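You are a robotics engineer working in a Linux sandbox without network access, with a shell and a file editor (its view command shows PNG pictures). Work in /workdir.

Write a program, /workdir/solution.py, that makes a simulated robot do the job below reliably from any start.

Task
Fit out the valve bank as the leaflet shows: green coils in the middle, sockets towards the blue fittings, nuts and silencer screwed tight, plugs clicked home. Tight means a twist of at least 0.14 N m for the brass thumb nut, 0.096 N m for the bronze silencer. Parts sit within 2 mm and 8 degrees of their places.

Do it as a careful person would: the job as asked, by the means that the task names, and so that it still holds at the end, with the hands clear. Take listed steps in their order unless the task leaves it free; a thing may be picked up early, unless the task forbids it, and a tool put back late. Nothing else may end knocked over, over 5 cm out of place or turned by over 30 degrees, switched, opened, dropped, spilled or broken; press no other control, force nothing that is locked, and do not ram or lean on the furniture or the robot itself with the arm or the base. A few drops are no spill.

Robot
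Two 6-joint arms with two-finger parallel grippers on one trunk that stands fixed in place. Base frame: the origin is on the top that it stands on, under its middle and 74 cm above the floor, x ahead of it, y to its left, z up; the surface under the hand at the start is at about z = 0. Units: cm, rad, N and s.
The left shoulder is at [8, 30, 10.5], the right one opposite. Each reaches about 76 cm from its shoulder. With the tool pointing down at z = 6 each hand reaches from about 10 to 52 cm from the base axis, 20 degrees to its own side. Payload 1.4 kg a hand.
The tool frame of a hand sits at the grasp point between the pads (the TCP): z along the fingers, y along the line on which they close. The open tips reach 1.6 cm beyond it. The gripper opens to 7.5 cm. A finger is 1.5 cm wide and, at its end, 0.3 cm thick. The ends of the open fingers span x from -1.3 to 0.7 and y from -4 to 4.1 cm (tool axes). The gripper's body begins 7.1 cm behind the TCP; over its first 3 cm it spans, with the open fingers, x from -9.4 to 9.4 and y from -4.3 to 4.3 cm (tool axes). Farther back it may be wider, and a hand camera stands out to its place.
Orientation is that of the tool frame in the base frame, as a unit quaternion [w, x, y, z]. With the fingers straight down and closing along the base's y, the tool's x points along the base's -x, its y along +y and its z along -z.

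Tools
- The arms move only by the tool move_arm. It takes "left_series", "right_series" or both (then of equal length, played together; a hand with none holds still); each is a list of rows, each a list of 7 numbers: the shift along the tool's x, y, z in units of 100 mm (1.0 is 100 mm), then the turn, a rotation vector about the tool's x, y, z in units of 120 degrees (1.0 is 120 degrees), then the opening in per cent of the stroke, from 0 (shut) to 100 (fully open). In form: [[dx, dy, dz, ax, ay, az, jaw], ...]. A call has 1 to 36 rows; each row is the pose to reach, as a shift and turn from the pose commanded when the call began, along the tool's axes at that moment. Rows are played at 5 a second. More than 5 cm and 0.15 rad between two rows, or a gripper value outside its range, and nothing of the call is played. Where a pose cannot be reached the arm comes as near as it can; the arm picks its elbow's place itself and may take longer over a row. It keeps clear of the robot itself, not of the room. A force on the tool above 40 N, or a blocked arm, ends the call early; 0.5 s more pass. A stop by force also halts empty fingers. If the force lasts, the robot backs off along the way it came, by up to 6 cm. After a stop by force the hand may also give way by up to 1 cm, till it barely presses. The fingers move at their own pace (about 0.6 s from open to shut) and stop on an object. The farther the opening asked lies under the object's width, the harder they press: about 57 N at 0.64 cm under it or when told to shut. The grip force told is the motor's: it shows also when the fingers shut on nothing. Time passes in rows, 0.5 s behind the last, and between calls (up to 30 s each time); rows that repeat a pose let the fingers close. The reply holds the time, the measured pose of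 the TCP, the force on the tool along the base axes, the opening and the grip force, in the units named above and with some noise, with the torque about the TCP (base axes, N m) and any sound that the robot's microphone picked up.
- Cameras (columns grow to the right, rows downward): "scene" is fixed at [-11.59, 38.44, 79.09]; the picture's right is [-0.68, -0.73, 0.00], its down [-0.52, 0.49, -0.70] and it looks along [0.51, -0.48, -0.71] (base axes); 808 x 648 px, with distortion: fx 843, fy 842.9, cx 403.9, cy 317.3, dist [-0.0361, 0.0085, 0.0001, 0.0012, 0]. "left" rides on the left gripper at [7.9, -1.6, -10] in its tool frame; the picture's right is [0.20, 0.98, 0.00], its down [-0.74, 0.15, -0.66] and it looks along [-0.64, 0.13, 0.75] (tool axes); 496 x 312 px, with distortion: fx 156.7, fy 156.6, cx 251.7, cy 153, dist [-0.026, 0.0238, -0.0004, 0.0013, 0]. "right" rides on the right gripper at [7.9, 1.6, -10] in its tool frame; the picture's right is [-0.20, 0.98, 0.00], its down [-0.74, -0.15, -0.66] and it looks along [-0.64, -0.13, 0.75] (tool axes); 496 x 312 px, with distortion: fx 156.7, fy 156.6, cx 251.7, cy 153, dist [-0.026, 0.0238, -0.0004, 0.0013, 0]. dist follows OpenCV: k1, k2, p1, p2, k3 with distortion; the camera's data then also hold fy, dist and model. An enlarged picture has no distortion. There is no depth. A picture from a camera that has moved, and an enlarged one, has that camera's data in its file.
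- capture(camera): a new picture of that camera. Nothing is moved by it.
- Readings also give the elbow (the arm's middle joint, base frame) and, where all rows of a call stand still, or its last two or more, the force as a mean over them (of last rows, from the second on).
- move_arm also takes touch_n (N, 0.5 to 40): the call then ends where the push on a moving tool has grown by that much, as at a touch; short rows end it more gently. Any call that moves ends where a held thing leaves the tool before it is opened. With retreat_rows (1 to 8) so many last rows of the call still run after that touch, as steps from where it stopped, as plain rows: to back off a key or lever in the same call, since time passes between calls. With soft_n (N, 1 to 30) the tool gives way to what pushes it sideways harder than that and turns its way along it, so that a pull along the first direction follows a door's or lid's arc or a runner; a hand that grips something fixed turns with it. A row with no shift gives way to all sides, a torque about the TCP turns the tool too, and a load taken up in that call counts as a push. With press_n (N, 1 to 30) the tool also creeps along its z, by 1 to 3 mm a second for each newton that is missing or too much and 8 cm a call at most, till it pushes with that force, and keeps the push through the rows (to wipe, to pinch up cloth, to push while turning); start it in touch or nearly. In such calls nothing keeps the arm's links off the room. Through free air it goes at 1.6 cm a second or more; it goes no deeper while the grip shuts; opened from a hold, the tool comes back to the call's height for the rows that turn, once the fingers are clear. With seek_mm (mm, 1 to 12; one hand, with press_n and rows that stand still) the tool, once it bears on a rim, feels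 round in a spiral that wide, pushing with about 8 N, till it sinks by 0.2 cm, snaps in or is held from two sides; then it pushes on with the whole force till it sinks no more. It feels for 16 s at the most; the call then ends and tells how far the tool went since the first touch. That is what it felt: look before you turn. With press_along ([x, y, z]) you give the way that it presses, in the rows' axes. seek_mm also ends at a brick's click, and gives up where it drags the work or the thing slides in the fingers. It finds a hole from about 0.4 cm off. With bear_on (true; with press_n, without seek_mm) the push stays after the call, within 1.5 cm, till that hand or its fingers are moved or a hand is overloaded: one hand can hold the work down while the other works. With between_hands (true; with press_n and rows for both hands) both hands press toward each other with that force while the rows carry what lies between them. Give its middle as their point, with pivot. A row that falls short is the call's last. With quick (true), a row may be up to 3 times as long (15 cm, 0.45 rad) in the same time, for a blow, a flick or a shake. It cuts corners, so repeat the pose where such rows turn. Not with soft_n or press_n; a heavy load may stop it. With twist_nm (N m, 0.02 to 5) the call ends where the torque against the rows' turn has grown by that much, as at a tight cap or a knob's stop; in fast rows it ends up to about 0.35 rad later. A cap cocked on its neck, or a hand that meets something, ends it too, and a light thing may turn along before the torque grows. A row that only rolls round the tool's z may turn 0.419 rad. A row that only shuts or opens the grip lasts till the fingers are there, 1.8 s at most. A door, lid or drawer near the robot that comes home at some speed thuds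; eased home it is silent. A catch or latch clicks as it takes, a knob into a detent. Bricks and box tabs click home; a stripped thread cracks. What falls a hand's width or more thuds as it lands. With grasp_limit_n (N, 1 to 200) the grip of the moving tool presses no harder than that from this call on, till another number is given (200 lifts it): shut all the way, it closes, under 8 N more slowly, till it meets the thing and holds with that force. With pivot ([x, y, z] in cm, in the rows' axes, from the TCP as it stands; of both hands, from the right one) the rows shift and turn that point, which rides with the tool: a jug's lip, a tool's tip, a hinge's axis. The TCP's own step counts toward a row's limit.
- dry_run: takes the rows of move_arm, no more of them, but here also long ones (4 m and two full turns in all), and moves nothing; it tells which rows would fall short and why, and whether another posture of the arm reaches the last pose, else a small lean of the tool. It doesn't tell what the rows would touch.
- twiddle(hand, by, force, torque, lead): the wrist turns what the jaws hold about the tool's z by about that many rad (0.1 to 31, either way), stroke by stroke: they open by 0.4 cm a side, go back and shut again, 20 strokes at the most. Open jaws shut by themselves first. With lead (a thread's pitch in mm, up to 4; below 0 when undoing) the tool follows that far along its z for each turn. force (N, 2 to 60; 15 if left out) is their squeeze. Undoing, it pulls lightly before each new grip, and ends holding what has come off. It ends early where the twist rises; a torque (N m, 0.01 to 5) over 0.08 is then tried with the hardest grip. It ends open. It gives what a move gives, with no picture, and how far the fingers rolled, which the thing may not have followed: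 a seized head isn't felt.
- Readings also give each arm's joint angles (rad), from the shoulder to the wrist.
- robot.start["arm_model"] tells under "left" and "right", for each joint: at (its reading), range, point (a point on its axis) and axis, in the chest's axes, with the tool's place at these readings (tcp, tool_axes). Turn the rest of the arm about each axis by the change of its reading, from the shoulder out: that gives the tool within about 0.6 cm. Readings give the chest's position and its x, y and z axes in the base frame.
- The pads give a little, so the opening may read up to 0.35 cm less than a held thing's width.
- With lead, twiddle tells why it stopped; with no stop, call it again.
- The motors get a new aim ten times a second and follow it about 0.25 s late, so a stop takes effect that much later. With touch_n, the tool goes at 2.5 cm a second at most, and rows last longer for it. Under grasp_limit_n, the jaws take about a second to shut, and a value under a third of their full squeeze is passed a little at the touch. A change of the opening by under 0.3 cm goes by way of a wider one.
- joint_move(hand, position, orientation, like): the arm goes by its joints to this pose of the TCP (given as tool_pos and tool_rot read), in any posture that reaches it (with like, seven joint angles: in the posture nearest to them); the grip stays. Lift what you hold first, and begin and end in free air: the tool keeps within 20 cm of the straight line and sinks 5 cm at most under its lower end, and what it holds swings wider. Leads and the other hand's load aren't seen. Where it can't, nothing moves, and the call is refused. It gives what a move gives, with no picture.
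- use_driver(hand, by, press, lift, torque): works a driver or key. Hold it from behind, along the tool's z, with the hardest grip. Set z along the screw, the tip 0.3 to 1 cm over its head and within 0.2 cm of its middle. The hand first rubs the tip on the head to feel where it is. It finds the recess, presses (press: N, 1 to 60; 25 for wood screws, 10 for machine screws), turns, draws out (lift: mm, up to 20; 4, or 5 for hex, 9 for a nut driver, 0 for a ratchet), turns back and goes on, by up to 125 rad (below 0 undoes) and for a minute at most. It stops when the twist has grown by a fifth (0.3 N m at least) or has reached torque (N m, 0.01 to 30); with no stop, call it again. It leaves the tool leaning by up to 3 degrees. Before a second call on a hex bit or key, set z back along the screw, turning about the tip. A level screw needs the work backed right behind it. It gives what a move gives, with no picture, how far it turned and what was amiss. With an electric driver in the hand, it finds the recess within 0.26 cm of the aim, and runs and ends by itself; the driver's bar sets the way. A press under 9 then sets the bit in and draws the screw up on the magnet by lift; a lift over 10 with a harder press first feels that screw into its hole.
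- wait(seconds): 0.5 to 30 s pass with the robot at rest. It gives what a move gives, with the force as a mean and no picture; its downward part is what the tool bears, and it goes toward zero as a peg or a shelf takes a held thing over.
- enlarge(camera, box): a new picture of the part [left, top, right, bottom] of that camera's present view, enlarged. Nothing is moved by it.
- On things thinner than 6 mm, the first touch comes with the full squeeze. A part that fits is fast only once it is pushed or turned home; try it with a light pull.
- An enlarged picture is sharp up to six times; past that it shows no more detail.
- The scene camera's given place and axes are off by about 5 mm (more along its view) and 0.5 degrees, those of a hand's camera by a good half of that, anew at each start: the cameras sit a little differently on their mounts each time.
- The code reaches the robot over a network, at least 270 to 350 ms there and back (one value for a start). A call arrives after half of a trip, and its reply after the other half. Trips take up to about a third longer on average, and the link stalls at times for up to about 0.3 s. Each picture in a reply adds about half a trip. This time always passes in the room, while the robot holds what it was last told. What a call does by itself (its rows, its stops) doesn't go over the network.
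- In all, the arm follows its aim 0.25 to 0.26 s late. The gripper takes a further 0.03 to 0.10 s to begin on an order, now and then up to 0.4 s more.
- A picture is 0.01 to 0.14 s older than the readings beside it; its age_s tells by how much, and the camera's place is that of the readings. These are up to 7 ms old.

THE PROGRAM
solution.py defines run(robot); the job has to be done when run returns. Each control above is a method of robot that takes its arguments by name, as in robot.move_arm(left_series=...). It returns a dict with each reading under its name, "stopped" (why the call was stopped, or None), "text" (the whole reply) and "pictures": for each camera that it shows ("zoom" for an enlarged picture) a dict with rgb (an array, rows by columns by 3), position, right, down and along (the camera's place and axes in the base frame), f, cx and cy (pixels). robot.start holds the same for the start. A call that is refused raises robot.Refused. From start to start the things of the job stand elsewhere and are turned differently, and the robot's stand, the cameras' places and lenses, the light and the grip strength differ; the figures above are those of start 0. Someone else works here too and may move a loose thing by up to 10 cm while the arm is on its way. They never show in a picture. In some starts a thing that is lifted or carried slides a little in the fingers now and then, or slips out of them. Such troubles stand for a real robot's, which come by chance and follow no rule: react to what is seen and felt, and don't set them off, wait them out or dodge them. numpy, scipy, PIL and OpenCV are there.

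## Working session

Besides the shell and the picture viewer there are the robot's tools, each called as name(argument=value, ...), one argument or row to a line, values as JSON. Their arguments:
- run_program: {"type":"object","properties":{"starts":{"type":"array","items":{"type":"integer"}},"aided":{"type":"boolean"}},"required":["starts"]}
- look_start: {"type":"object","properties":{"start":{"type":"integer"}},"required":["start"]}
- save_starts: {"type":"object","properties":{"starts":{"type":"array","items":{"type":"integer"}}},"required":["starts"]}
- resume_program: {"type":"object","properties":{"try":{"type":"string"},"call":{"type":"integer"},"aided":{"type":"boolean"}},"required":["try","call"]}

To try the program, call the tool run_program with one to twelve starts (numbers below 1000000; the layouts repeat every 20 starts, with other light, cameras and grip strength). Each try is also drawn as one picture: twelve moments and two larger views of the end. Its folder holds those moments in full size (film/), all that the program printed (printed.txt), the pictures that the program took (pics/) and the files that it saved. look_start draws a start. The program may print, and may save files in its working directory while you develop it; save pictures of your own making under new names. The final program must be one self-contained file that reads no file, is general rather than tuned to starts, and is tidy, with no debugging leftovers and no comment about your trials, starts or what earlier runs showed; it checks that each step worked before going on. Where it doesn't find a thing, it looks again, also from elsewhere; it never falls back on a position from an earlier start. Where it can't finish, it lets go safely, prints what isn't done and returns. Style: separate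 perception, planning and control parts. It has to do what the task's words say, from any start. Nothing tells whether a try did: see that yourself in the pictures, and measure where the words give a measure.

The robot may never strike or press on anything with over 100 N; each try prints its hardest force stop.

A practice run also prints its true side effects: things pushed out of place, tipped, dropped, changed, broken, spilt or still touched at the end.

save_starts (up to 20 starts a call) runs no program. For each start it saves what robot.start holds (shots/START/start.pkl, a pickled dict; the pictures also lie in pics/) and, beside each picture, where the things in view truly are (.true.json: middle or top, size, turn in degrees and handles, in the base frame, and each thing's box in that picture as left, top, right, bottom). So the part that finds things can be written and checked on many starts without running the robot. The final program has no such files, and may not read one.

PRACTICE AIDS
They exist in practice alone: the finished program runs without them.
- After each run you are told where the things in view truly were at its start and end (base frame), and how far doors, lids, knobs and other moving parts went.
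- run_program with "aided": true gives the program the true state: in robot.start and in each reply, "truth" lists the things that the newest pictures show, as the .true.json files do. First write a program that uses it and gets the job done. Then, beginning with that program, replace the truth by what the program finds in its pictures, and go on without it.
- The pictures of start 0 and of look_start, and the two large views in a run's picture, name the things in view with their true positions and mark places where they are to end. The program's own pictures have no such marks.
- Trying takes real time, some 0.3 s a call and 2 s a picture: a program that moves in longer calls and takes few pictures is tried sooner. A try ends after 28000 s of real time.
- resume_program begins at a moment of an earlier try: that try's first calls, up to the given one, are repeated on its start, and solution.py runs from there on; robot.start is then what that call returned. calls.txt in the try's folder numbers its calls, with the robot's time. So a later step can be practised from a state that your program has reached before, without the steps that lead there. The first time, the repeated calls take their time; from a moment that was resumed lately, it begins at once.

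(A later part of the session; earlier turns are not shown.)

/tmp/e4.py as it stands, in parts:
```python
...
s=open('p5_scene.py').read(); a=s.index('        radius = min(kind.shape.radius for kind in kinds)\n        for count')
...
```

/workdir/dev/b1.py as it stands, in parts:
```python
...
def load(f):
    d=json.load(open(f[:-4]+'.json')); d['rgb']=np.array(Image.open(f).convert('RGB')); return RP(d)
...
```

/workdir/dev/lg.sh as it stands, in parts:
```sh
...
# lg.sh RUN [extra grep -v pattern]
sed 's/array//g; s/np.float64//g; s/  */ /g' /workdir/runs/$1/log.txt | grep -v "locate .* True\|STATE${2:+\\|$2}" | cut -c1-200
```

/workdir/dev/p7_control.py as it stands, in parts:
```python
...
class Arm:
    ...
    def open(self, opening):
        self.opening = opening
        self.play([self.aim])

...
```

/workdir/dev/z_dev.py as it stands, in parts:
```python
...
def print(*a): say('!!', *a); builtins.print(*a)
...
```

```bash
cd /tmp/mock; sed 's/array//g; s/np.float64//g; s/  */ /g' log0.txt | grep -v "STATE" | sed -n '/DONE plug 2/,$p' | cut -c1-170 | head -70
```

```text
401 921 # DONE plug 2 None
401 921 route [-11.2 -22.7 1.7] cost 0.54 right cpu 0.0
401 921 route [ 21.2 -18.8 1.1] cost 43.26 right cpu 0.9
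402 925 route [-11.2 -22.7 1.7] cost 0.24 right cpu 0.0
406 932 # picked right plug [-11.2 -22.7 1.7] lean 0 w 2.0199999999999996 est [-11.2 -22.7 4.7]
407 936 height 1.60 est [-1.49 -0. 7.97]
408 940 # lined [-1.48 0. 4.67] lean 0 est [-1.48 -0. 7.47]
409 942 height 0.20 est [-1.49 -0. 6.57]
409 942 # inserted plug 3 est [-1.49 -0. 6.57]
410 946 > move_arm {'press_n': 10} | | 
412 950 > move_arm {'press_n': 16} | | 
414 953 > move_arm {'press_n': 24} | | 
417 958 # fast True 0.00
419 961 # DONE plug 3 None
419 961 route [ 21.2 -18.8 1.1] cost 43.26 right cpu 1.0
421 969 NOTE hit plug 0.27437806932903386 [([ 0.44, -0.1 , 1.29, 1.6 , -0. , -0. ]), ([ 0.22, 0.7 , 1.04, 1.4 , -0. , -1.88])] [([ 0.09, 48.92, 22. ]), ([ 20.71, -16.77, 
421 969 NOTE hit plug 0.4664643974601097 [([ 0.44, -0.1 , 1.29, 1.6 , -0. , -0. ]), ([ 0.21, 0.7 , 1.05, 1.4 , -0. , -1.88])] [([ 0.09, 48.92, 22. ]), ([ 20.7 , -17.16, 2
421 969 NOTE hit plug 0.6670983479951664 [([ 0.44, -0.1 , 1.29, 1.6 , -0. , -0. ]), ([ 0.2 , 0.7 , 1.05, 1.39, -0. , -1.89])] [([ 0.09, 48.92, 22. ]), ([ 20.7 , -17.55, 2
421 969 NOTE hit plug 0.7529605394763075 [([ 0.44, -0.1 , 1.29, 1.6 , -0. , -0. ]), ([ 0.19, 0.69, 1.06, 1.39, -0. , -1.9 ])] [([ 0.09, 48.92, 22. ]), ([ 20.71, -17.95, 2
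421 969 NOTE hit plug 0.7531049693423617 [([ 0.44, -0.1 , 1.29, 1.6 , -0. , -0. ]), ([ 0.18, 0.69, 1.06, 1.39, -0. , -1.91])] [([ 0.09, 48.92, 22. ]), ([ 20.7 , -18.34, 2
421 969 NOTE hit plug 0.743655679760562 [([ 0.44, -0.1 , 1.29, 1.6 , -0. , -0. ]), ([ 0.17, 0.69, 1.07, 1.39, -0. , -1.92])] [([ 0.09, 48.92, 22. ]), ([ 20.7 , -18.73, 2.
421 969 NOTE hit plug 0.7530477888924907 [([ 0.44, -0.1 , 1.29, 1.6 , -0. , -0. ]), ([ 0.17, 0.68, 1.07, 1.38, -0. , -1.93])] [([ 0.09, 48.92, 22. ]), ([ 20.71, -19.12, 2
421 969 NOTE hit plug 0.7190391233036897 [([ 0.44, -0.1 , 1.29, 1.6 , -0. , -0. ]), ([ 0.16, 0.68, 1.08, 1.38, -0. , -1.94])] [([ 0.09, 48.92, 22. ]), ([ 20.7 , -19.52, 2
421 969 NOTE hit plug 0.6212094569191307 [([ 0.44, -0.1 , 1.29, 1.6 , -0. , -0. ]), ([ 0.15, 0.68, 1.08, 1.38, -0. , -1.94])] [([ 0.09, 48.92, 22. ]), ([ 20.7 , -19.78, 2
421 969 NOTE hit plug 0.6849424237856481 [([ 0.44, -0.1 , 1.29, 1.6 , -0. , -0. ]), ([ 0.15, 0.68, 1.08, 1.38, -0. , -1.95])] [([ 0.09, 48.92, 22. ]), ([ 20.7 , -19.91, 2
422 973 NOTE hit plug 0.8441062440045746 [([ 0.44, -0.1 , 1.29, 1.6 , -0. , -0. ]), ([ 0.15, 0.68, 1.07, 1.39, -0. , -1.95])] [([ 0.09, 48.92, 22. ]), ([ 20.71, -19.91, 2
422 973 NOTE hit plug 0.46323157422016137 [([ 0.44, -0.1 , 1.29, 1.6 , -0. , -0. ]), ([ 0.15, 0.67, 1.05, 1.42, -0. , -1.95])] [([ 0.09, 48.92, 22. ]), ([ 20.71, -19.91, 
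424 976 # shove True [ 21.2 -18.8 1.1]
424 976 route [ 21.2 -18.8 1.1] cost 43.26 right cpu 1.1
426 982 NOTE hit plug 0.27437806932904096 [([ 0.44, -0.1 , 1.29, 1.6 , -0. , -0. ]), ([ 0.22, 0.7 , 1.04, 1.4 , -0. , -1.88])] [([ 0.09, 48.92, 22. ]), ([ 20.71, -16.77, 
426 982 NOTE hit plug 0.4664643974601168 [([ 0.44, -0.1 , 1.29, 1.6 , -0. , -0. ]), ([ 0.21, 0.7 , 1.05, 1.4 , -0. , -1.88])] [([ 0.09, 48.92, 22. ]), ([ 20.7 , -17.16, 2
426 982 NOTE hit plug 0.6670983479951735 [([ 0.44, -0.1 , 1.29, 1.6 , -0. , -0. ]), ([ 0.2 , 0.7 , 1.05, 1.39, -0. , -1.89])] [([ 0.09, 48.92, 22. ]), ([ 20.7 , -17.55, 2
426 982 NOTE hit plug 0.7529605394763084 [([ 0.44, -0.1 , 1.29, 1.6 , -0. , -0. ]), ([ 0.19, 0.69, 1.06, 1.39, -0. , -1.9 ])] [([ 0.09, 48.92, 22. ]), ([ 20.71, -17.95, 2
426 982 NOTE hit plug 0.7531049693423626 [([ 0.44, -0.1 , 1.29, 1.6 , -0. , -0. ]), ([ 0.18, 0.69, 1.06, 1.39, -0. , -1.91])] [([ 0.09, 48.92, 22. ]), ([ 20.7 , -18.34, 2
426 982 NOTE hit plug 0.7436556797605585 [([ 0.44, -0.1 , 1.29, 1.6 , -0. , -0. ]), ([ 0.17, 0.69, 1.07, 1.39, -0. , -1.92])] [([ 0.09, 48.92, 22. ]), ([ 20.7 , -18.73, 2
426 982 NOTE hit plug 0.7530477888924911 [([ 0.44, -0.1 , 1.29, 1.6 , -0. , -0. ]), ([ 0.17, 0.68, 1.07, 1.38, -0. , -1.93])] [([ 0.09, 48.92, 22. ]), ([ 20.71, -19.12, 2
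426 982 NOTE hit plug 0.7190391233036826 [([ 0.44, -0.1 , 1.29, 1.6 , -0. , -0. ]), ([ 0.16, 0.68, 1.08, 1.38, -0. , -1.94])] [([ 0.09, 48.92, 22. ]), ([ 20.7 , -19.52, 2
426 982 NOTE hit plug 0.6212094569191342 [([ 0.44, -0.1 , 1.29, 1.6 , -0. , -0. ]), ([ 0.15, 0.68, 1.08, 1.38, -0. , -1.94])] [([ 0.09, 48.92, 22. ]), ([ 20.7 , -19.78, 2
426 982 NOTE hit plug 0.6849424237856552 [([ 0.44, -0.1 , 1.29, 1.6 , -0. , -0. ]), ([ 0.15, 0.68, 1.08, 1.38, -0. , -1.95])] [([ 0.09, 48.92, 22. ]), ([ 20.7 , -19.91, 2
427 986 NOTE hit plug 0.8441062440045781 [([ 0.44, -0.1 , 1.29, 1.6 , -0. , -0. ]), ([ 0.15, 0.68, 1.07, 1.39, -0. , -1.95])] [([ 0.09, 48.92, 22. ]), ([ 20.71, -19.91, 2
427 986 NOTE hit plug 0.46323157422016226 [([ 0.44, -0.1 , 1.29, 1.6 , -0. , -0. ]), ([ 0.15, 0.67, 1.05, 1.42, 0. , -1.95])] [([ 0.09, 48.92, 22. ]), ([ 20.71, -19.91, 3
429 990 # shove True [ 21.2 -18.8 1.1]
429 990 route [ 21.2 -18.8 1.1] cost 43.26 right cpu 1.1
431 995 NOTE hit plug 0.27437806932904096 [([ 0.44, -0.1 , 1.29, 1.6 , -0. , -0. ]), ([ 0.22, 0.7 , 1.04, 1.4 , 0. , -1.88])] [([ 0.09, 48.92, 22. ]), ([ 20.71, -16.77, 2
431 995 NOTE hit plug 0.4664643974601168 [([ 0.44, -0.1 , 1.29, 1.6 , -0. , -0. ]), ([ 0.21, 0.7 , 1.05, 1.4 , -0. , -1.88])] [([ 0.09, 48.92, 22. ]), ([ 20.7 , -17.16, 2
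431 995 NOTE hit plug 0.6670983479951735 [([ 0.44, -0.1 , 1.29, 1.6 , -0. , -0. ]), ([ 0.2 , 0.7 , 1.05, 1.39, -0. , -1.89])] [([ 0.09, 48.92, 22. ]), ([ 20.7 , -17.55, 2
431 995 NOTE hit plug 0.7529605394763084 [([ 0.44, -0.1 , 1.29, 1.6 , -0. , -0. ]), ([ 0.19, 0.69, 1.06, 1.39, 0. , -1.9 ])] [([ 0.09, 48.92, 22. ]), ([ 20.71, -17.95, 2.
431 995 NOTE hit plug 0.7531049693423626 [([ 0.44, -0.1 , 1.29, 1.6 , -0. , -0. ]), ([ 0.18, 0.69, 1.06, 1.39, -0. , -1.91])] [([ 0.09, 48.92, 22. ]), ([ 20.7 , -18.34, 2
431 995 NOTE hit plug 0.7436556797605585 [([ 0.44, -0.1 , 1.29, 1.6 , -0. , -0. ]), ([ 0.17, 0.69, 1.07, 1.39, -0. , -1.92])] [([ 0.09, 48.92, 22. ]), ([ 20.7 , -18.73, 2
431 995 NOTE hit plug 0.7530477888924909 [([ 0.44, -0.1 , 1.29, 1.6 , -0. , -0. ]), ([ 0.17, 0.68, 1.07, 1.38, -0. , -1.93])] [([ 0.09, 48.92, 22. ]), ([ 20.71, -19.12, 2
431 995 NOTE hit plug 0.7190391233036826 [([ 0.44, -0.1 , 1.29, 1.6 , -0. , -0. ]), ([ 0.16, 0.68, 1.08, 1.38, -0. , -1.94])] [([ 0.09, 48.92, 22. ]), ([ 20.7 , -19.52, 2
431 995 NOTE hit plug 0.6212094569191378 [([ 0.44, -0.1 , 1.29, 1.6 , -0. , -0. ]), ([ 0.15, 0.68, 1.08, 1.38, 0. , -1.94])] [([ 0.09, 48.92, 22. ]), ([ 20.7 , -19.78, 2.
431 995 NOTE hit plug 0.6849424237856552 [([ 0.44, -0.1 , 1.29, 1.6 , -0. , -0. ]), ([ 0.15, 0.68, 1.08, 1.38, 0. , -1.95])] [([ 0.09, 48.92, 22. ]), ([ 20.7 , -19.91, 2.
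432 999 NOTE hit plug 0.8441062440045781 [([ 0.44, -0.1 , 1.29, 1.6 , -0. , -0. ]), ([ 0.15, 0.68, 1.07, 1.39, 0. , -1.95])] [([ 0.09, 48.92, 22. ]), ([ 20.71, -19.91, 2.
432 999 NOTE hit plug 0.46323157422016226 [([ 0.44, -0.1 , 1.29, 1.6 , -0. , -0. ]), ([ 0.15, 0.67, 1.05, 1.42, 0. , -1.95])] [([ 0.09, 48.92, 22. ]), ([ 20.71, -19.91, 3
434 1003 # shove True [ 21.2 -18.8 1.1]
434 1003 route [ 21.2 -18.8 1.1] cost 43.26 right cpu 1.1
436 1009 NOTE hit plug 0.2743780693290445 [([ 0.44, -0.1 , 1.29, 1.6 , -0. , -0. ]), ([ 0.22, 0.7 , 1.04, 1.4 , 0. , -1.88])] [([ 0.09, 48.92, 22. ]), ([ 20.71, -16.77, 2
436 1009 NOTE hit plug 0.46646439746012036 [([ 0.44, -0.1 , 1.29, 1.6 , -0. , -0. ]), ([ 0.21, 0.7 , 1.05, 1.4 , 0. , -1.88])] [([ 0.09, 48.92, 22. ]), ([ 20.7 , -17.16, 
436 1009 NOTE hit plug 0.6670983479951735 [([ 0.44, -0.1 , 1.29, 1.6 , -0. , -0. ]), ([ 0.2 , 0.7 , 1.05, 1.39, 0. , -1.89])] [([ 0.09, 48.92, 22. ]), ([ 20.7 , -17.55, 2
436 1009 NOTE hit plug 0.7529605394763093 [([ 0.44, -0.1 , 1.29, 1.6 , -0. , -0. ]), ([ 0.19, 0.69, 1.06, 1.39, 0. , -1.9 ])] [([ 0.09, 48.92, 22. ]), ([ 20.71, -17.95, 2
436 1009 NOTE hit plug 0.753104969342363 [([ 0.44, -0.1 , 1.29, 1.6 , -0. , -0. ]), ([ 0.18, 0.69, 1.06, 1.39, 0. , -1.91])] [([ 0.09, 48.92, 22. ]), ([ 20.7 , -18.34, 2.
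436 1009 NOTE hit plug 0.7436556797605451 [([ 0.44, -0.1 , 1.29, 1.6 , -0. , -0. ]), ([ 0.17, 0.69, 1.07, 1.39, 0. , -1.92])] [([ 0.09, 48.92, 22. ]), ([ 20.7 , -18.73, 2
436 1009 NOTE hit plug 0.7530477888924918 [([ 0.44, -0.1 , 1.29, 1.6 , -0. , -0. ]), ([ 0.17, 0.68, 1.07, 1.38, 0. , -1.93])] [([ 0.09, 48.92, 22. ]), ([ 20.71, -19.12, 2
436 1009 NOTE hit plug 0.7190391233036755 [([ 0.44, -0.1 , 1.29, 1.6 , -0. , -0. ]), ([ 0.16, 0.68, 1.08, 1.38, 0. , -1.94])] [([ 0.09, 48.92, 22. ]), ([ 20.7 , -19.52, 2
436 1009 NOTE hit plug 0.6212094569191378 [([ 0.44, -0.1 , 1.29, 1.6 , -0. , -0. ]), ([ 0.15, 0.68, 1.08, 1.38, 0. , -1.94])] [([ 0.09, 48.92, 22. ]), ([ 20.7 , -19.78, 2
436 1009 NOTE hit plug 0.6849424237856552 [([ 0.44, -0.1 , 1.29, 1.6 , -0. , -0. ]), ([ 0.15, 0.68, 1.08, 1.38, 0. , -1.95])] [([ 0.09, 48.92, 22. ]), ([ 20.7 , -19.91, 2
437 1013 NOTE hit plug 0.8441062440046012 [([ 0.44, -0.1 , 1.29, 1.6 , -0. , -0. ]), ([ 0.15, 0.68, 1.07, 1.39, 0. , -1.95])] [([ 0.09, 48.92, 22. ]), ([ 20.71, -19.91, 2
437 1013 NOTE hit plug 0.46323157422017025 [([ 0.44, -0.1 , 1.29, 1.6 , -0. , -0. ]), ([ 0.15, 0.67, 1.05, 1.42, 0. , -1.95])] [([ 0.09, 48.92, 22. ]), ([ 20.71, -19.91, 
439 1016 # shove True [ 21.2 -18.8 1.1]
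```

```bash
cd /workdir/dev; python3 - <<'E'
import glob,pickle,collections
by=collections.defaultdict(list)
for f in sorted(glob.glob('/workdir/runs/0[23]*/states.pkl')):
    r=f.split('/')[-2]
    try: s=pickle.load(open(f,'rb'))
    except Exception: continue
    if 'survey' in s: by[int(r.split('start')[1])%20].append((r,s['survey']['leaflet'][:2,3].round(1).tolist()))
for k in sorted(by): print(k,by[k][-3:])
E
grep -h "leaflet" /tmp/mock/log0.txt | cut -c1-120; grep "route \[ *2[01]\.[0-9]* *-1[89]" /workdir/runs/0[23]*_start{0,20,40,60,80}/log.txt 2>/dev/null | cut -c1-120 | head
```

```text
0 [('026_start20', [22.7, 11.0]), ('030_start60', [22.7, 11.0]), ('031_start80', [22.7, 11.0])]
1 [('029_start41', [20.9, 0.2]), ('031_start81', [20.9, 0.2])]
2 [('029_start42', [21.8, -4.6]), ('030_start62', [21.8, -4.6]), ('031_start82', [21.8, -4.6])]
3 [('023_start3', [22.1, 12.2]), ('030_start63', [22.4, 12.2]), ('031_start83', [22.4, 12.2])]
4 [('029_start44', [23.0, -9.4]), ('031_start84', [23.0, -9.4])]
5 [('022_start5', [21.5, 4.4]), ('030_start65', [21.5, 4.4]), ('031_start85', [21.5, 4.4])]
6 [('029_start46', [21.8, 5.6]), ('031_start86', [21.8, 5.6])]
7 [('029_start47', [21.2, -2.2]), ('031_start87', [21.2, -2.2])]
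8 [('023_start8', [22.7, 0.2]), ('030_start68', [22.7, -0.4]), ('031_start88', [22.7, 0.2])]
9 [('026_start29', [22.7, 0.2]), ('030_start69', [23.0, 0.2]), ('031_start89', [22.7, 0.2])]
10 [('026_start30', [21.8, -1.6]), ('030_start70', [21.8, -1.6])]
11 [('029_start51', [22.1, -1.6])]
12 [('022_start12', [22.7, 0.2]), ('023_start12', [22.7, 0.2]), ('030_start72', [22.7, 0.2])]
13 [('026_start33', [21.2, -2.8]), ('030_start73', [21.2, -2.8])]
14 [('029_start54', [22.4, -3.4])]
15 [('029_start55', [23.0, 0.8])]
16 [('026_start36', [22.7, 0.2]), ('030_start76', [22.7, 0.2])]
17 [('026_start37', [23.6, -1.0])]
18 [('029_start58', [22.4, 3.8])]
19 [('026_start39', [22.7, -1.0])]
13 29 survey missing [0, 0, 0, 0, 0] leaflet [22.  0.] ['bla [-0. 18.  3.] 0 e-1.0', 'bla [11. 25.  3.] 0 e-1.0', 'gre [
/workdir/runs/026_start20/log.txt:566 1193 route [ 21.31 -18.71   1.  ] cost 3.47 right cpu 0.9
/workdir/runs/026_start20/log.txt:593 1237 route [ 21.31 -18.71   1.  ] cost 3.46 right cpu 0.8
/workdir/runs/026_start20/log.txt:630 1300 route [ 21.31 -18.71   1.  ] cost 3.46 right cpu 1.1
/workdir/runs/026_start20/log.txt:659 1352 route [ 21.31 -18.71   1.  ] cost 3.46 right cpu 1.1
/workdir/runs/026_start20/log.txt:662 1361 route [ 21.11 -18.75   1.  ] cost 3.15 right cpu 0.0
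```

```bash
cd /workdir; ls; ls dev; cat dev/build.sh; wc -l dev/p*.py solution.py; ls runs | tail -15
```

```text
__pycache__
dev
dev_bak6
dev_bak7
mont.py
pics
runs
shots
solution.py
start0
v
an10.py
an11.py
an12.py
an13.py
an14.py
an15.py
an16.py
an17.py
an18.py
an19.py
an20.py
an21.py
an22.py
an23.py
an3.py
an4.py
an5.py
an6.py
an7.py
an8.py
an9.py
b1.py
b2.py
b3.py
base.py
boxes1.pkl
boxes2.pkl
build.sh
c1.py
c2.py
c3.py
c4.py
c5.py
c6.py
caps.pkl
col.pkl
cv.py
cw.py
cw2.py
e.py
ed.py
ex1.py
ex2.py
ex3.py
ex4.py
lg.sh
lib.py
loc8.pkl
man.pkl
meas.py
mock.py
old_p8.py
p0_geom.py
p1_shape.py
p1b_things.py
p1c_arm.py
p2_fit.py
p3_recognise.py
p4_arm.py
p5_scene.py
p6_plan.py
p7_control.py
p8_job.py
par.py
probe.pkl
pv.py
s1.py
s2.py
s3.py
s4.py
s5.py
t1.py
t10.py
t11.py
t12.py
t13.py
t14.py
t15.py
t16.py
t2.py
t3.py
t4.py
t5.py
t6.py
t7.py
t8.py
t9.py
views8.pkl
x1.py
x2.py
x3.py
x4.py
x5.py
y_drop.py
z_dev.py
#!/bin/bash
# build.sh [extra files]: concatenates the parts into solution.py
cd /workdir/dev; cat p0_geom.py p1_shape.py p1b_things.py p1c_arm.py p2_fit.py p3_recognise.py p4_arm.py p5_scene.py p6_plan.py p7_control.py p8_job.py "$@" > ../solution.py; python3 -m py_compile ../solution.py
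   117 dev/p0_geom.py
   123 dev/p1_shape.py
   207 dev/p1b_things.py
    97 dev/p1c_arm.py
   195 dev/p2_fit.py
   237 dev/p3_recognise.py
    90 dev/p4_arm.py
   212 dev/p5_scene.py
   400 dev/p6_plan.py
   121 dev/p7_control.py
   430 dev/p8_job.py
   116 dev/par.py
     8 dev/pv.py
  2364 solution.py
  4717 total
030_start69
030_start70
030_start72
030_start73
030_start76
031_start80
031_start81
031_start82
031_start83
031_start84
031_start85
031_start86
031_start87
031_start88
031_start89
```

```bash
cd /workdir/dev; cat lib.py; cat p8_job.py
```

```text
import os
os.environ['OPENBLAS_NUM_THREADS']='1'
import glob,pickle,time,sys,json
exec(compile(''.join(open(f).read() for f in sorted(glob.glob('/workdir/dev/p[0-9]*.py'),key=lambda f:f.replace('_','!'))),'all','exec'))
np.set_printoptions(precision=2,suppress=True,linewidth=170)
def draw(pic,items,k=1,hiders=(),gam=1):
    im=cv2.resize(np.uint8(255*(pic.rgb[...,::-1]/255.)**gam),None,fx=k,fy=k,interpolation=cv2.INTER_CUBIC)
    for sh,fr in items:
        P,T=seen_lines(sh,fr,hiders)
        a=(pic.project(apply(fr,P-.04*T))+.5)*k-.5;b=(pic.project(apply(fr,P+.04*T))+.5)*k-.5
        for u,v in zip(a,b):
            if abs(u).max()<5000: cv2.line(im,tuple((u*16).astype(int)),tuple((v*16).astype(int)),(255,0,255),1,cv2.LINE_AA,4)
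    return im
def rpose(r,h):
    w,x,y,z=r[h+'_tool_rot']
    return pose(Rotation.from_quat([x,y,z,w]).as_matrix(),r[h+'_tool_pos'])
def sheet(ims,n,f='/workdir/v/a.png'):
    ims=list(ims)
    while len(ims)%n: ims.append(ims[0]*0)
    cv2.imwrite(f,np.vstack([np.hstack(ims[i:i+n]) for i in range(0,len(ims),n)]))
def RP(d): return read_picture({'pictures':{'zoom':d}})
KN={k.name:k for k in KINDS}
def shape_of(t): return UPPER_ARM_SHAPE if t=='link' else FOOT_SHAPE if t=='foot' else KN[t].shape if t in KN else BOARD_SHAPE if t=='board' else gripper_shape(t)
def load_close(c):
    P=Picture(cv2.imdecode(c['jpg'],1),c['focal'],c['centre']);hid=[(shape_of(a),b,m) for a,b,m in c['hiders']]
    cu=globals()[c['cls']](P,*c['args'],hid,c.get('floor',0));kinds=[KN[k] for k in c['kinds']]
    return cu,kinds,None if c['expected'] is None else Part(KN[c['result'][0]] if len(kinds)>1 else kinds[0],c['expected'])
PAL=np.array([[90,120,60],[140,180,200],[230,230,230],[0,0,0],[0,200,0],[0,120,255],[0,220,220],[60,90,150],[128,128,128],[255,0,255]],np.uint8)
def panel(cu,part,size=250,label=''):
    W=cu.picture.window(apply(cu.into,cu.place),cu.pixel_area**.5*32*apply(cu.into,cu.place)[2]/norm(apply(cu.into,cu.place)),size)
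    im=draw(W,[(part.kind.shape,cu.into@part.frame)] if part else [],1,cu.hiders,.7);cv2.putText(im,label,(3,16),0,.5,(255,255,255),1);return im
def classes(cu,size=250):
    g=cu.gains;return cv2.resize(PAL[np.where(g.max(0)>-.4,g[:8].argmax(0),9)]//np.where(cu.clear,1,2)[...,None].astype(np.uint8),(size,size),interpolation=0)
def LOGOF(r): return pickle.load(open(glob.glob(f'/workdir/runs/{r}/log.pkl')[0],'rb'))
class NoRobot: Refused=KeyError
def offline(run,name):
    src=open('/workdir/dev/z_dev.py').read();g=globals();g['LOG']={}
    exec(src[src.index('def pk(p)'):src.index('def true_of')],g)
    return restore(NoRobot(),pickle.load(open(f'/workdir/runs/{run}/states.pkl','rb'))[name])


# ======================================================================================================================
# The job
# ======================================================================================================================

LOOKALIKES = [[BLACK_COIL], [GREEN_COIL], [PLUG], [NUT, SILENCER]]
# Places to look down from, in the site frame: x, y to the hand's own side, height, and the hand's turn in degrees.
SURVEY_VIEWS = [(-4, 12, 17, 0), (9, 15, 16, 0), (7, 27, 19, 0), (-12, 19, 17, 0)]
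FIRST_VIEWS = [SURVEY_VIEWS[0], SURVEY_VIEWS[0], (-2, 4, 17, 0), (0, 10, 21, 0)]
SEARCH_VIEWS = [(-8, 4, 14, 0), (12, 8, 12, -50), (14, 22, 12, -80), (14, 22, 12, 60), (-2, 8, 14, -80),
                (-10, 14, 14, -90), (-7, 24, 15, 70), (3, 27, 20, 70), (0, 0, 13, 0), (20, 25, 12, 0)]
PATIENCE = 12       # setbacks in one step after which the job is given up
HEMMED_IN = 12.0    # the cost of a grasp from which on a part is better pushed free first
EMPTY = 0.8         # jaws that close farther than this hold nothing


class Job:
    def __init__(self, robot):
        self.scene, self.troubles = Scene(), (Setback, robot.Refused, ValueError)
        width, height = np.shape(robot.start["pictures"]["scene"]["rgb"])[1::-1]
        site = find_board(*read_picture(robot.enlarge(camera="scene", box=[0, 0, width, height])))
        self.arms = [Arm(robot, side, inverse(site), self.scene) for side in ("left", "right")]
        self.move_stand(inverse(site))
        self.leaflet_poses = np.array([shift(x, y) @ spin(Z * yaw * DEG) for x in np.arange(20, 30, 0.3)
                                       for y in np.arange(-22, 22, 0.6) for yaw in np.arange(-6, 6.1, 1.5)])
        self.leaflet_votes = np.zeros(len(self.leaflet_poses))
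        self.views = {arm: itertools.cycle(SURVEY_VIEWS + SEARCH_VIEWS) for arm in self.arms}
        self.route, self.tries = None, 0    # the plan for the part in hand, and how often it was offered to its seat
        self.started = None                 # the arm and the part that it has left on the present step's seat
        self.done = []

    def move_stand(self, base):
        """Notes where the robot stands in the site frame, also for an arm that has not yet seen the board."""
        self.scene.posts = [(apply(base, (0, 0, 0)), 6.5, 60)]
        for arm in self.arms:
            self.scene.posts.append((apply(base, arm.linkage.foot), 5.5, 13))
            if not arm.calibration.values.any():
                arm.calibration.base = base

    # ---- Moving about

    def travel(self, arm, goal, shake=0.0):
        for other in self.arms:
            if other is not arm:
                self.park(other)
        arm.follow(plan_path(arm, Terrain(self.scene), goal)[1:], shake=shake)

    def park(self, arm):
        if not arm.parked:
            outward = shift(*arm.linkage.foot[:2]) @ spin(Z * np.sign(arm.linkage.foot[1]) * 25 * DEG)
            rest = arm.linkage.solve(outward @ shift(27, 0, 22) @ spin(-Y * 20 * DEG) @ DOWN)
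            arm.follow(plan_path(arm, Terrain(self.scene), rest)[1:])
            arm.parked = True

    # ---- Finding the parts

    def missing(self, kind, support=0.0):
        """How many parts of a kind are neither fitted, nor held, nor seen with this much support."""
        parts = [part for part in self.scene.loose if part.support >= support]
        parts += self.scene.fitted + [arm.held for arm in self.arms if arm.held]
        return kind.count - sum(part.kind is kind for part in parts)

    def take_stock(self, eye, keep=None):
        """Drops the parts that the newest wide picture no longer shows, and adds those that it shows anew."""
        scene = self.scene
        if not eye.located:
            return
        scene.loose = [part for part in scene.loose if part is keep or not eye.is_gone(part)]
        for kinds in LOOKALIKES:
            for places in eye.strays(kinds)[:6]:
                if any(self.missing(kind, 0.65) > 0 for kind in kinds):
                    part = max((eye.closeup(kinds, place) for place in places), key=lambda part: part.support)
                    known = any(norm(part.middle - other.middle) < 1.2 for other in scene.loose + scene.fitted)
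                    if part.sure and not known:
                        scene.loose.append(part)

    def view_from(self, arm, x, y, z, yaw):
        side = np.sign(arm.linkage.foot[1])
        goals = np.array([within_reach(arm, shift(x + ahead, side * y, z) @ spin(Z * side * yaw * DEG) @ DOWN)
                          for ahead in range(0, 10, 2)])
        self.travel(arm, goals[arm.linkage.clearance(goals, hand_points(FULL_OPENING)).clip(max=0.8).argmax()])

    def lock_on(self, arm):
        """Looks down from one place after another till this hand's camera has found the board."""
        arm.opening = FULL_OPENING
        for view in FIRST_VIEWS:
            self.view_from(arm, *view)
            arm.eye.find_mount()
            arm.eye.look()
            if arm.eye.located:
                return
            if not any(one.calibration.values.any() for one in self.arms):
                self.move_stand(inverse(find_board(arm.eye.wide, arm.read @ arm.eye.mount)))
        raise Setback(f"the {arm.side} camera does not find the board")

    def survey(self):
        """Lets each hand look over its side of the table, for the parts, the leaflet and the bare mat."""
        for arm in self.arms:
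            arm.anchor()
        for arm in self.arms:
            self.lock_on(arm)
            for number, view in enumerate(SURVEY_VIEWS):
                if number > 0:
                    arm.opening = 3.0 if number % 2 else FULL_OPENING
                    self.view_from(arm, *view)
                    if number == 1:
                        arm.eye.find_mount()
                    arm.eye.look()
                if arm.eye.located:
                    self.move_stand(arm.calibration.stand)
                    arm.eye.map_mat()
                    self.leaflet_votes += arm.eye.leaflet_evidence(self.leaflet_poses)
                    self.scene.leaflet = self.leaflet_poses[self.leaflet_votes.argmax()]
                    self.take_stock(arm.eye)
        self.scene.leaflet_found = True

    def search(self, kind):
        """Looks from one place after another, the least lately used first, till no part of this kind is missing."""
        for arm in sorted(self.arms, key=lambda arm: arm.parked):
            for _ in SURVEY_VIEWS + SEARCH_VIEWS:
                if self.missing(kind) <= 0:
                    return
                arm.opening = FULL_OPENING
                self.view_from(arm, *next(self.views[arm]))
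                arm.eye.look()
                self.take_stock(arm.eye)

    # ---- Taking a part

    def fetch(self, step):
        """Takes up a part for this step: one that lies in the way, or else the one easiest to bring to its seat."""
        self.search(step.kind)
        parts = [part for part in self.scene.loose if part.kind is step.kind]
        parts = [part for part in parts if part.on_manifold] or parts
        if not parts:
            raise Setback(f"no {step.kind.name} is found")
        routes = [Route(self.arms, self.scene, part, step) for part in parts]
        choices = [(*route.pick(route.part.frame), route) for route in routes]
        cost, arm, grasp, route = min(choices, key=lambda choice: choice[0])
        self.route, self.tries = route, 0
        if cost > route.least_onward + HEMMED_IN * (1 if route.part.on_manifold else 2) and self.shove(route.part):
            return
        if arm is None:
            raise Setback(f"no hand can take the {step.kind.name}")
        self.pick(route.part, *self.approach(route, arm, grasp))

    def shove(self, part):
        """Pushes a part that is hemmed in into the open with shut fingers. Returns whether there was a way to."""
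        cost, arm, tool, way = plan_shove(self.arms, self.scene, part)
        if cost > HEMMED_IN / 2:
            return False
        arm.opening = 0.05
        self.travel(arm, within_reach(arm, shift(z=STEM_HEIGHT) @ tool), shake=1)
        arm.eye.look()
        arm.trim(shift(z=STEM_HEIGHT) @ tool, 0.12, shake=1)
        arm.follow([arm.calibration.joints(shift(z=height) @ tool) for height in (2, 1, 0)], 0.3)
        arm.trim(tool, 0.15)
        arm.follow([arm.calibration.joints(shift(*share * way) @ tool) for share in (0.25, 0.5, 0.75, 1)], 0.1)
        self.scene.loose.remove(part)
        arm.rise(STEM_HEIGHT + 2)
        arm.open(FULL_OPENING)
        arm.eye.look()
        self.take_stock(arm.eye)
        return True

    def approach(self, route, arm, grasp):
        """Brings a hand over a part and looks at it closely. Returns the arm and the grasp once the two agree."""
        part = route.part
        for worth in (0.3, 0.8, 2, 5):
            tool = part.frame @ grasp.frame
            arm.opening = grasp.width + JAW_PLAY
            arm.failures.append(tool)
            self.travel(arm, within_reach(arm, backed_off(tool, HOVER)), shake=1)
            picture, = arm.eye.look((part.middle, part.kind.shape.radius + 1.3))
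            seen = arm.eye.closeup([part.kind], part.middle, picture, part)
            if not seen.likely:
                raise Setback(f"the {part.kind.name} is not where it was")
            arm.failures.pop()
            part.frame, looked = seen.frame, arm
            self.take_stock(arm.eye, part)
            route.terrain = Terrain(self.scene, part)
            _, arm, grasp = route.pick(part.frame, (arm, tool, worth))
            if arm is None:
                raise Setback(f"no hand can take the {part.kind.name}")
            change = gap(part.frame @ grasp.frame, tool)
            if arm is looked and norm(change[:3]) < 1.0 and norm(change[3:]) < 12 * DEG:
                return arm, grasp
        raise Setback(f"the {part.kind.name} looks different each time")

    def pick(self, part, arm, grasp):
        tool = part.frame @ grasp.frame
        arm.opening = grasp.width + JAW_PLAY
        arm.failures.append(tool)
        arm.follow([arm.calibration.joints(backed_off(tool, height)) for height in (HOVER - 0.6, 1.2, 0.2)], 0.3)
        arm.trim(tool, 0.12)
        miss = (inverse(tool) @ arm.tool)[:3, 3]
        arm.shut()
        self.scene.loose.remove(part)
        arm.held = Part(part.kind, shift(-miss[0], 0, -miss[2]) @ inverse(grasp.frame))
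        arm.rise(STEM_HEIGHT + 0.7 if part.on_manifold else HOVER)
        self.check_held(arm)
        arm.failures.pop()

    def check_held(self, arm, picture=None):
        seen = arm.eye.held_part(picture) if arm.width > EMPTY else None
        if not (seen and seen.likely):
            arm.held.support = 0.0
            raise Setback(f"the {arm.held.kind.name} is not in the hand as it should be")
        arm.held = seen

    # ---- Bringing it to its seat

    def deliver(self, arm, step):
        """Brings the held part to its seat, or to a place from which a better hold can be had."""
        target, at_seat = self.route.place(arm) if arm.held.likely and self.tries < 3 else (None, False)
        if target is None:
            self.put_aside(arm)
        elif not at_seat:
            self.set_down(arm, target)
        else:
            self.tries += 1
            arm.snapped = False
            self.insert(arm, step, target)
            if step.torque:
                self.start_thread(arm, step)
            elif step.catch:
                self.click(arm, step)
            self.leave(arm, step)

    def line_up(self, arm, target, height, tolerance):
        """Brings the held part to this height above a target, by what the hand's camera sees of both."""
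        planned = tool = target @ inverse(arm.held.frame)
        self.travel(arm, within_reach(arm, shift(z=height + 0.5) @ tool), shake=1)
        for _ in range(3):
            self.look_at_held(arm, target)
            tool = tool_for(target, arm.held, tool)
            if norm(gap(tool, planned)[:3]) > 0.6 or norm(gap(tool, planned)[3:]) > 7 * DEG:
                raise Setback(f"the {arm.held.kind.name} has moved in the fingers")
            miss = gap(shift(z=height) @ tool, arm.tool)
            arm.trim(shift(z=height) @ tool, tolerance, shake=1)
            if norm(miss[:2]) < 0.3 and norm(miss[3:]) < 1.5 * DEG:
                break
        return tool

    def look_at_held(self, arm, target):
        """Finds anew where the hand and its part are; returns that part's height over the target."""
        middle, radius = apply(arm.tool, arm.held.middle), arm.held.kind.shape.radius
        picture, _ = arm.eye.look((middle, radius + 0.6), (target[:3, 3], 6))
        self.check_held(arm, picture)
        return (arm.tool @ arm.held.frame)[2, 3] - target[2, 3]

    def let_go(self, arm):
        part = Part(arm.held.kind, arm.tool @ arm.held.frame, support=arm.held.support)
        arm.held = None
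        arm.open(min(arm.width + JAW_PLAY, FULL_OPENING))
        return part

    def set_down(self, arm, target):
        tool = self.line_up(arm, target, 0.8, 0.2)
        arm.go(shift(z=-0.15) @ tool, 0.1)
        self.scene.loose.append(self.let_go(arm))
        arm.rise(HOVER)

    def put_aside(self, arm):
        """Lowers whatever the hand holds on to a free patch till it touches, and lets go."""
        reach = arm.held.kind.shape.radius
        tool = free_tool(arm, Terrain(self.scene), reach + 1)
        self.travel(arm, within_reach(arm, shift(z=2 * reach) @ tool))
        for height in np.arange(2 * reach - 0.4, -0.7, -0.4):
            arm.go(shift(z=height) @ tool, 0.1)
            if arm.tool[2, 3] > tool[2, 3] + height + 0.4:
                break
        self.let_go(arm)
        arm.rise(HOVER + 1)
        arm.eye.look()
        self.take_stock(arm.eye)

    def insert(self, arm, step, target):
        """Lowers the held part into its seat as far as it goes unforced, and feels for the way where it meets a rim."""
        tool = self.line_up(arm, target, step.depth + 0.3, 0.08)
        for attempt, offset in enumerate((0, 0, -0.12, 0.12)):
            if attempt > 0:
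                tool = tool_for(target, arm.held, tool) @ shift(x=offset)
                arm.rise(max(tool[2, 3] + step.depth + 0.4 - arm.tool[2, 3], 0.6))
                arm.trim(shift(z=step.depth + 0.3) @ tool, 0.08, shake=1)
            height = arm.tool[2, 3] - tool[2, 3]
            for level in np.linspace(height, step.catch - 0.25, 2 + int(height - step.catch))[1:]:
                arm.go(shift(z=level) @ tool, 0.12)
                if arm.tool[2, 3] - tool[2, 3] > level + 0.7:
                    break
            if self.look_at_held(arm, target) < step.catch + 0.16:
                return
            arm.press(8, 3, seek_mm=min(3 + attempt, 5))
            if self.look_at_held(arm, target) < step.catch + 0.2 or arm.snapped:
                return
        raise Setback(f"the {step.kind.name} does not go into its seat")

    def click(self, arm, step):
        for force in (10, 16, 24):
            if not arm.snapped:
                arm.press(force, 8)
        if not (arm.snapped or arm.holds_fast()):
            raise Setback(f"the {step.kind.name} has not clicked")

    def start_thread(self, arm, step):
        tool = shift(z=-0.3) @ arm.tool
        last = stroke_range(arm, Terrain(self.scene), tool, round(arm.width, 1))[1]
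        arm.roll(step.seat, tool, min(last, 1.5), 0.14, twist_nm=step.torque)
        if not arm.holds_fast():
            raise Setback(f"the thread of the {step.kind.name} has not caught")

    def leave(self, arm, step):
        self.let_go(arm)
        self.started = arm, Part(step.kind, step.seat)
        self.scene.fitted.append(self.started[1])

    # ---- Making it fast

    def screw(self, arm, step, part):
        """Turns a part on its thread, stroke by stroke, till it bears the twist."""
        width = part.kind.holds[0][1]
        tool = step.seat @ shift(z=step.tips + FINGERTIP) @ DOWN
        first, last = stroke_range(arm, Terrain(self.scene, part), tool, width)
        middle = (first + last) / 2
        arm.opening = width + 1.4
        if norm(gap(tool, arm.tool)[:3]) > 1.5:
            self.travel(arm, within_reach(arm, shift(z=2) @ tool @ spin(Z * middle)), shake=1)
            arm.eye.look()
            arm.go(tool @ spin(Z * middle), 0.2)
        for _ in range(int(70 / max(last - first, 1))):
            if self.stroke(arm, step, tool, first, last, 40, 0.28, 0.6 * step.torque):
                if self.stroke(arm, step, tool, middle - 0.4, middle + 0.5, 200, 0.05, step.torque):
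                    return True
            if arm.gripped < EMPTY:
                break
        return False

    def stroke(self, arm, step, tool, first, last, squeeze, rate, twist):
        """Goes back with open jaws, grips, turns and opens. Returns whether the twist stopped the turn."""
        opening = arm.opening
        arm.roll(step.seat, shift(z=0.1) @ tool, first, 0.28)
        arm.eye.look()
        arm.shut(squeeze)
        stopped = arm.gripped > EMPTY and arm.roll(step.seat, tool, last, rate, twist_nm=twist)
        arm.open(opening)
        return stopped

    def secure(self, step):
        """Tightens the part that was left on the seat, if it is screwed, and looks whether it sits as it should."""
        arm, part = self.started
        tight = not step.torque or self.screw(arm, step, part)
        arm.rise(2.5)
        seen = arm.eye.seated_part(part)
        if seen.likely and tight and abs(gap(seen.frame, step.seat)[2]) < (0.33 if step.catch else 0.2):
            self.started = None
            self.done.append(step)
            return
        if not (seen.likely and step.torque):
            self.started = None
            self.scene.fitted.remove(part)
            self.scene.loose += [seen] if seen.likely else []
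        raise Setback(f"the {step.kind.name} does not sit as it should")

    # ---- The whole job

    def recover(self, step):
        """Brings the working hand out of contact after a setback, and looks anew for the part that it was after."""
        self.scene.loose = [part for part in self.scene.loose if not self.route or part is not self.route.part]
        for arm in self.arms:
            if arm.parked:
                continue
            if arm.held and arm.width < EMPTY:
                arm.held = None
            elif arm.held and norm((arm.tool @ arm.held.frame - step.seat)[:3, 3]) < step.depth and arm.holds_fast():
                self.leave(arm, step)
            elif not arm.held and arm.opening == 0:
                arm.open(min(arm.width + JAW_PLAY, FULL_OPENING))
            arm.rise(float(np.clip(13 - arm.tool[2, 3], 0.5, 5)))
            if not arm.held:
                arm.open(FULL_OPENING)
            arm.eye.look()
            self.take_stock(arm.eye)
            if arm.held:
                self.check_held(arm)

    def advance(self, step):
        """Does the next thing that this step needs."""
        carriers = [arm for arm in self.arms if arm.held]
        if not self.scene.leaflet_found:
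            self.survey()
        elif self.started:
            self.secure(step)
        elif carriers:
            self.deliver(carriers[0], step)
        else:
            self.fetch(step)

    def complete(self, step):
        """Works at a step till it is done or patience runs out."""
        setbacks = 0
        for _ in range(4 * PATIENCE):
            try:
                self.advance(step)
            except self.troubles as setback:
                print(f"{step.name}: {setback}")
                setbacks += 1
                with contextlib.suppress(*self.troubles):
                    self.recover(step)
            if step in self.done or setbacks > PATIENCE:
                break
        return step in self.done

    def withdraw(self):
        """Puts down what a hand still holds, and takes both hands away from the work."""
        for arm in sorted(self.arms, key=lambda arm: arm.parked):
            with contextlib.suppress(*self.troubles):
                if arm.held:
                    self.put_aside(arm)
                self.park(arm)


def run(robot):
    job = Job(robot)
    for step in STEPS:
        if not job.complete(step):
            break
    job.withdraw()
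    left = [step.name for step in STEPS if step not in job.done]
    print(f"Not done: {', '.join(left)}." if left else "The valve bank is fitted out.")
```

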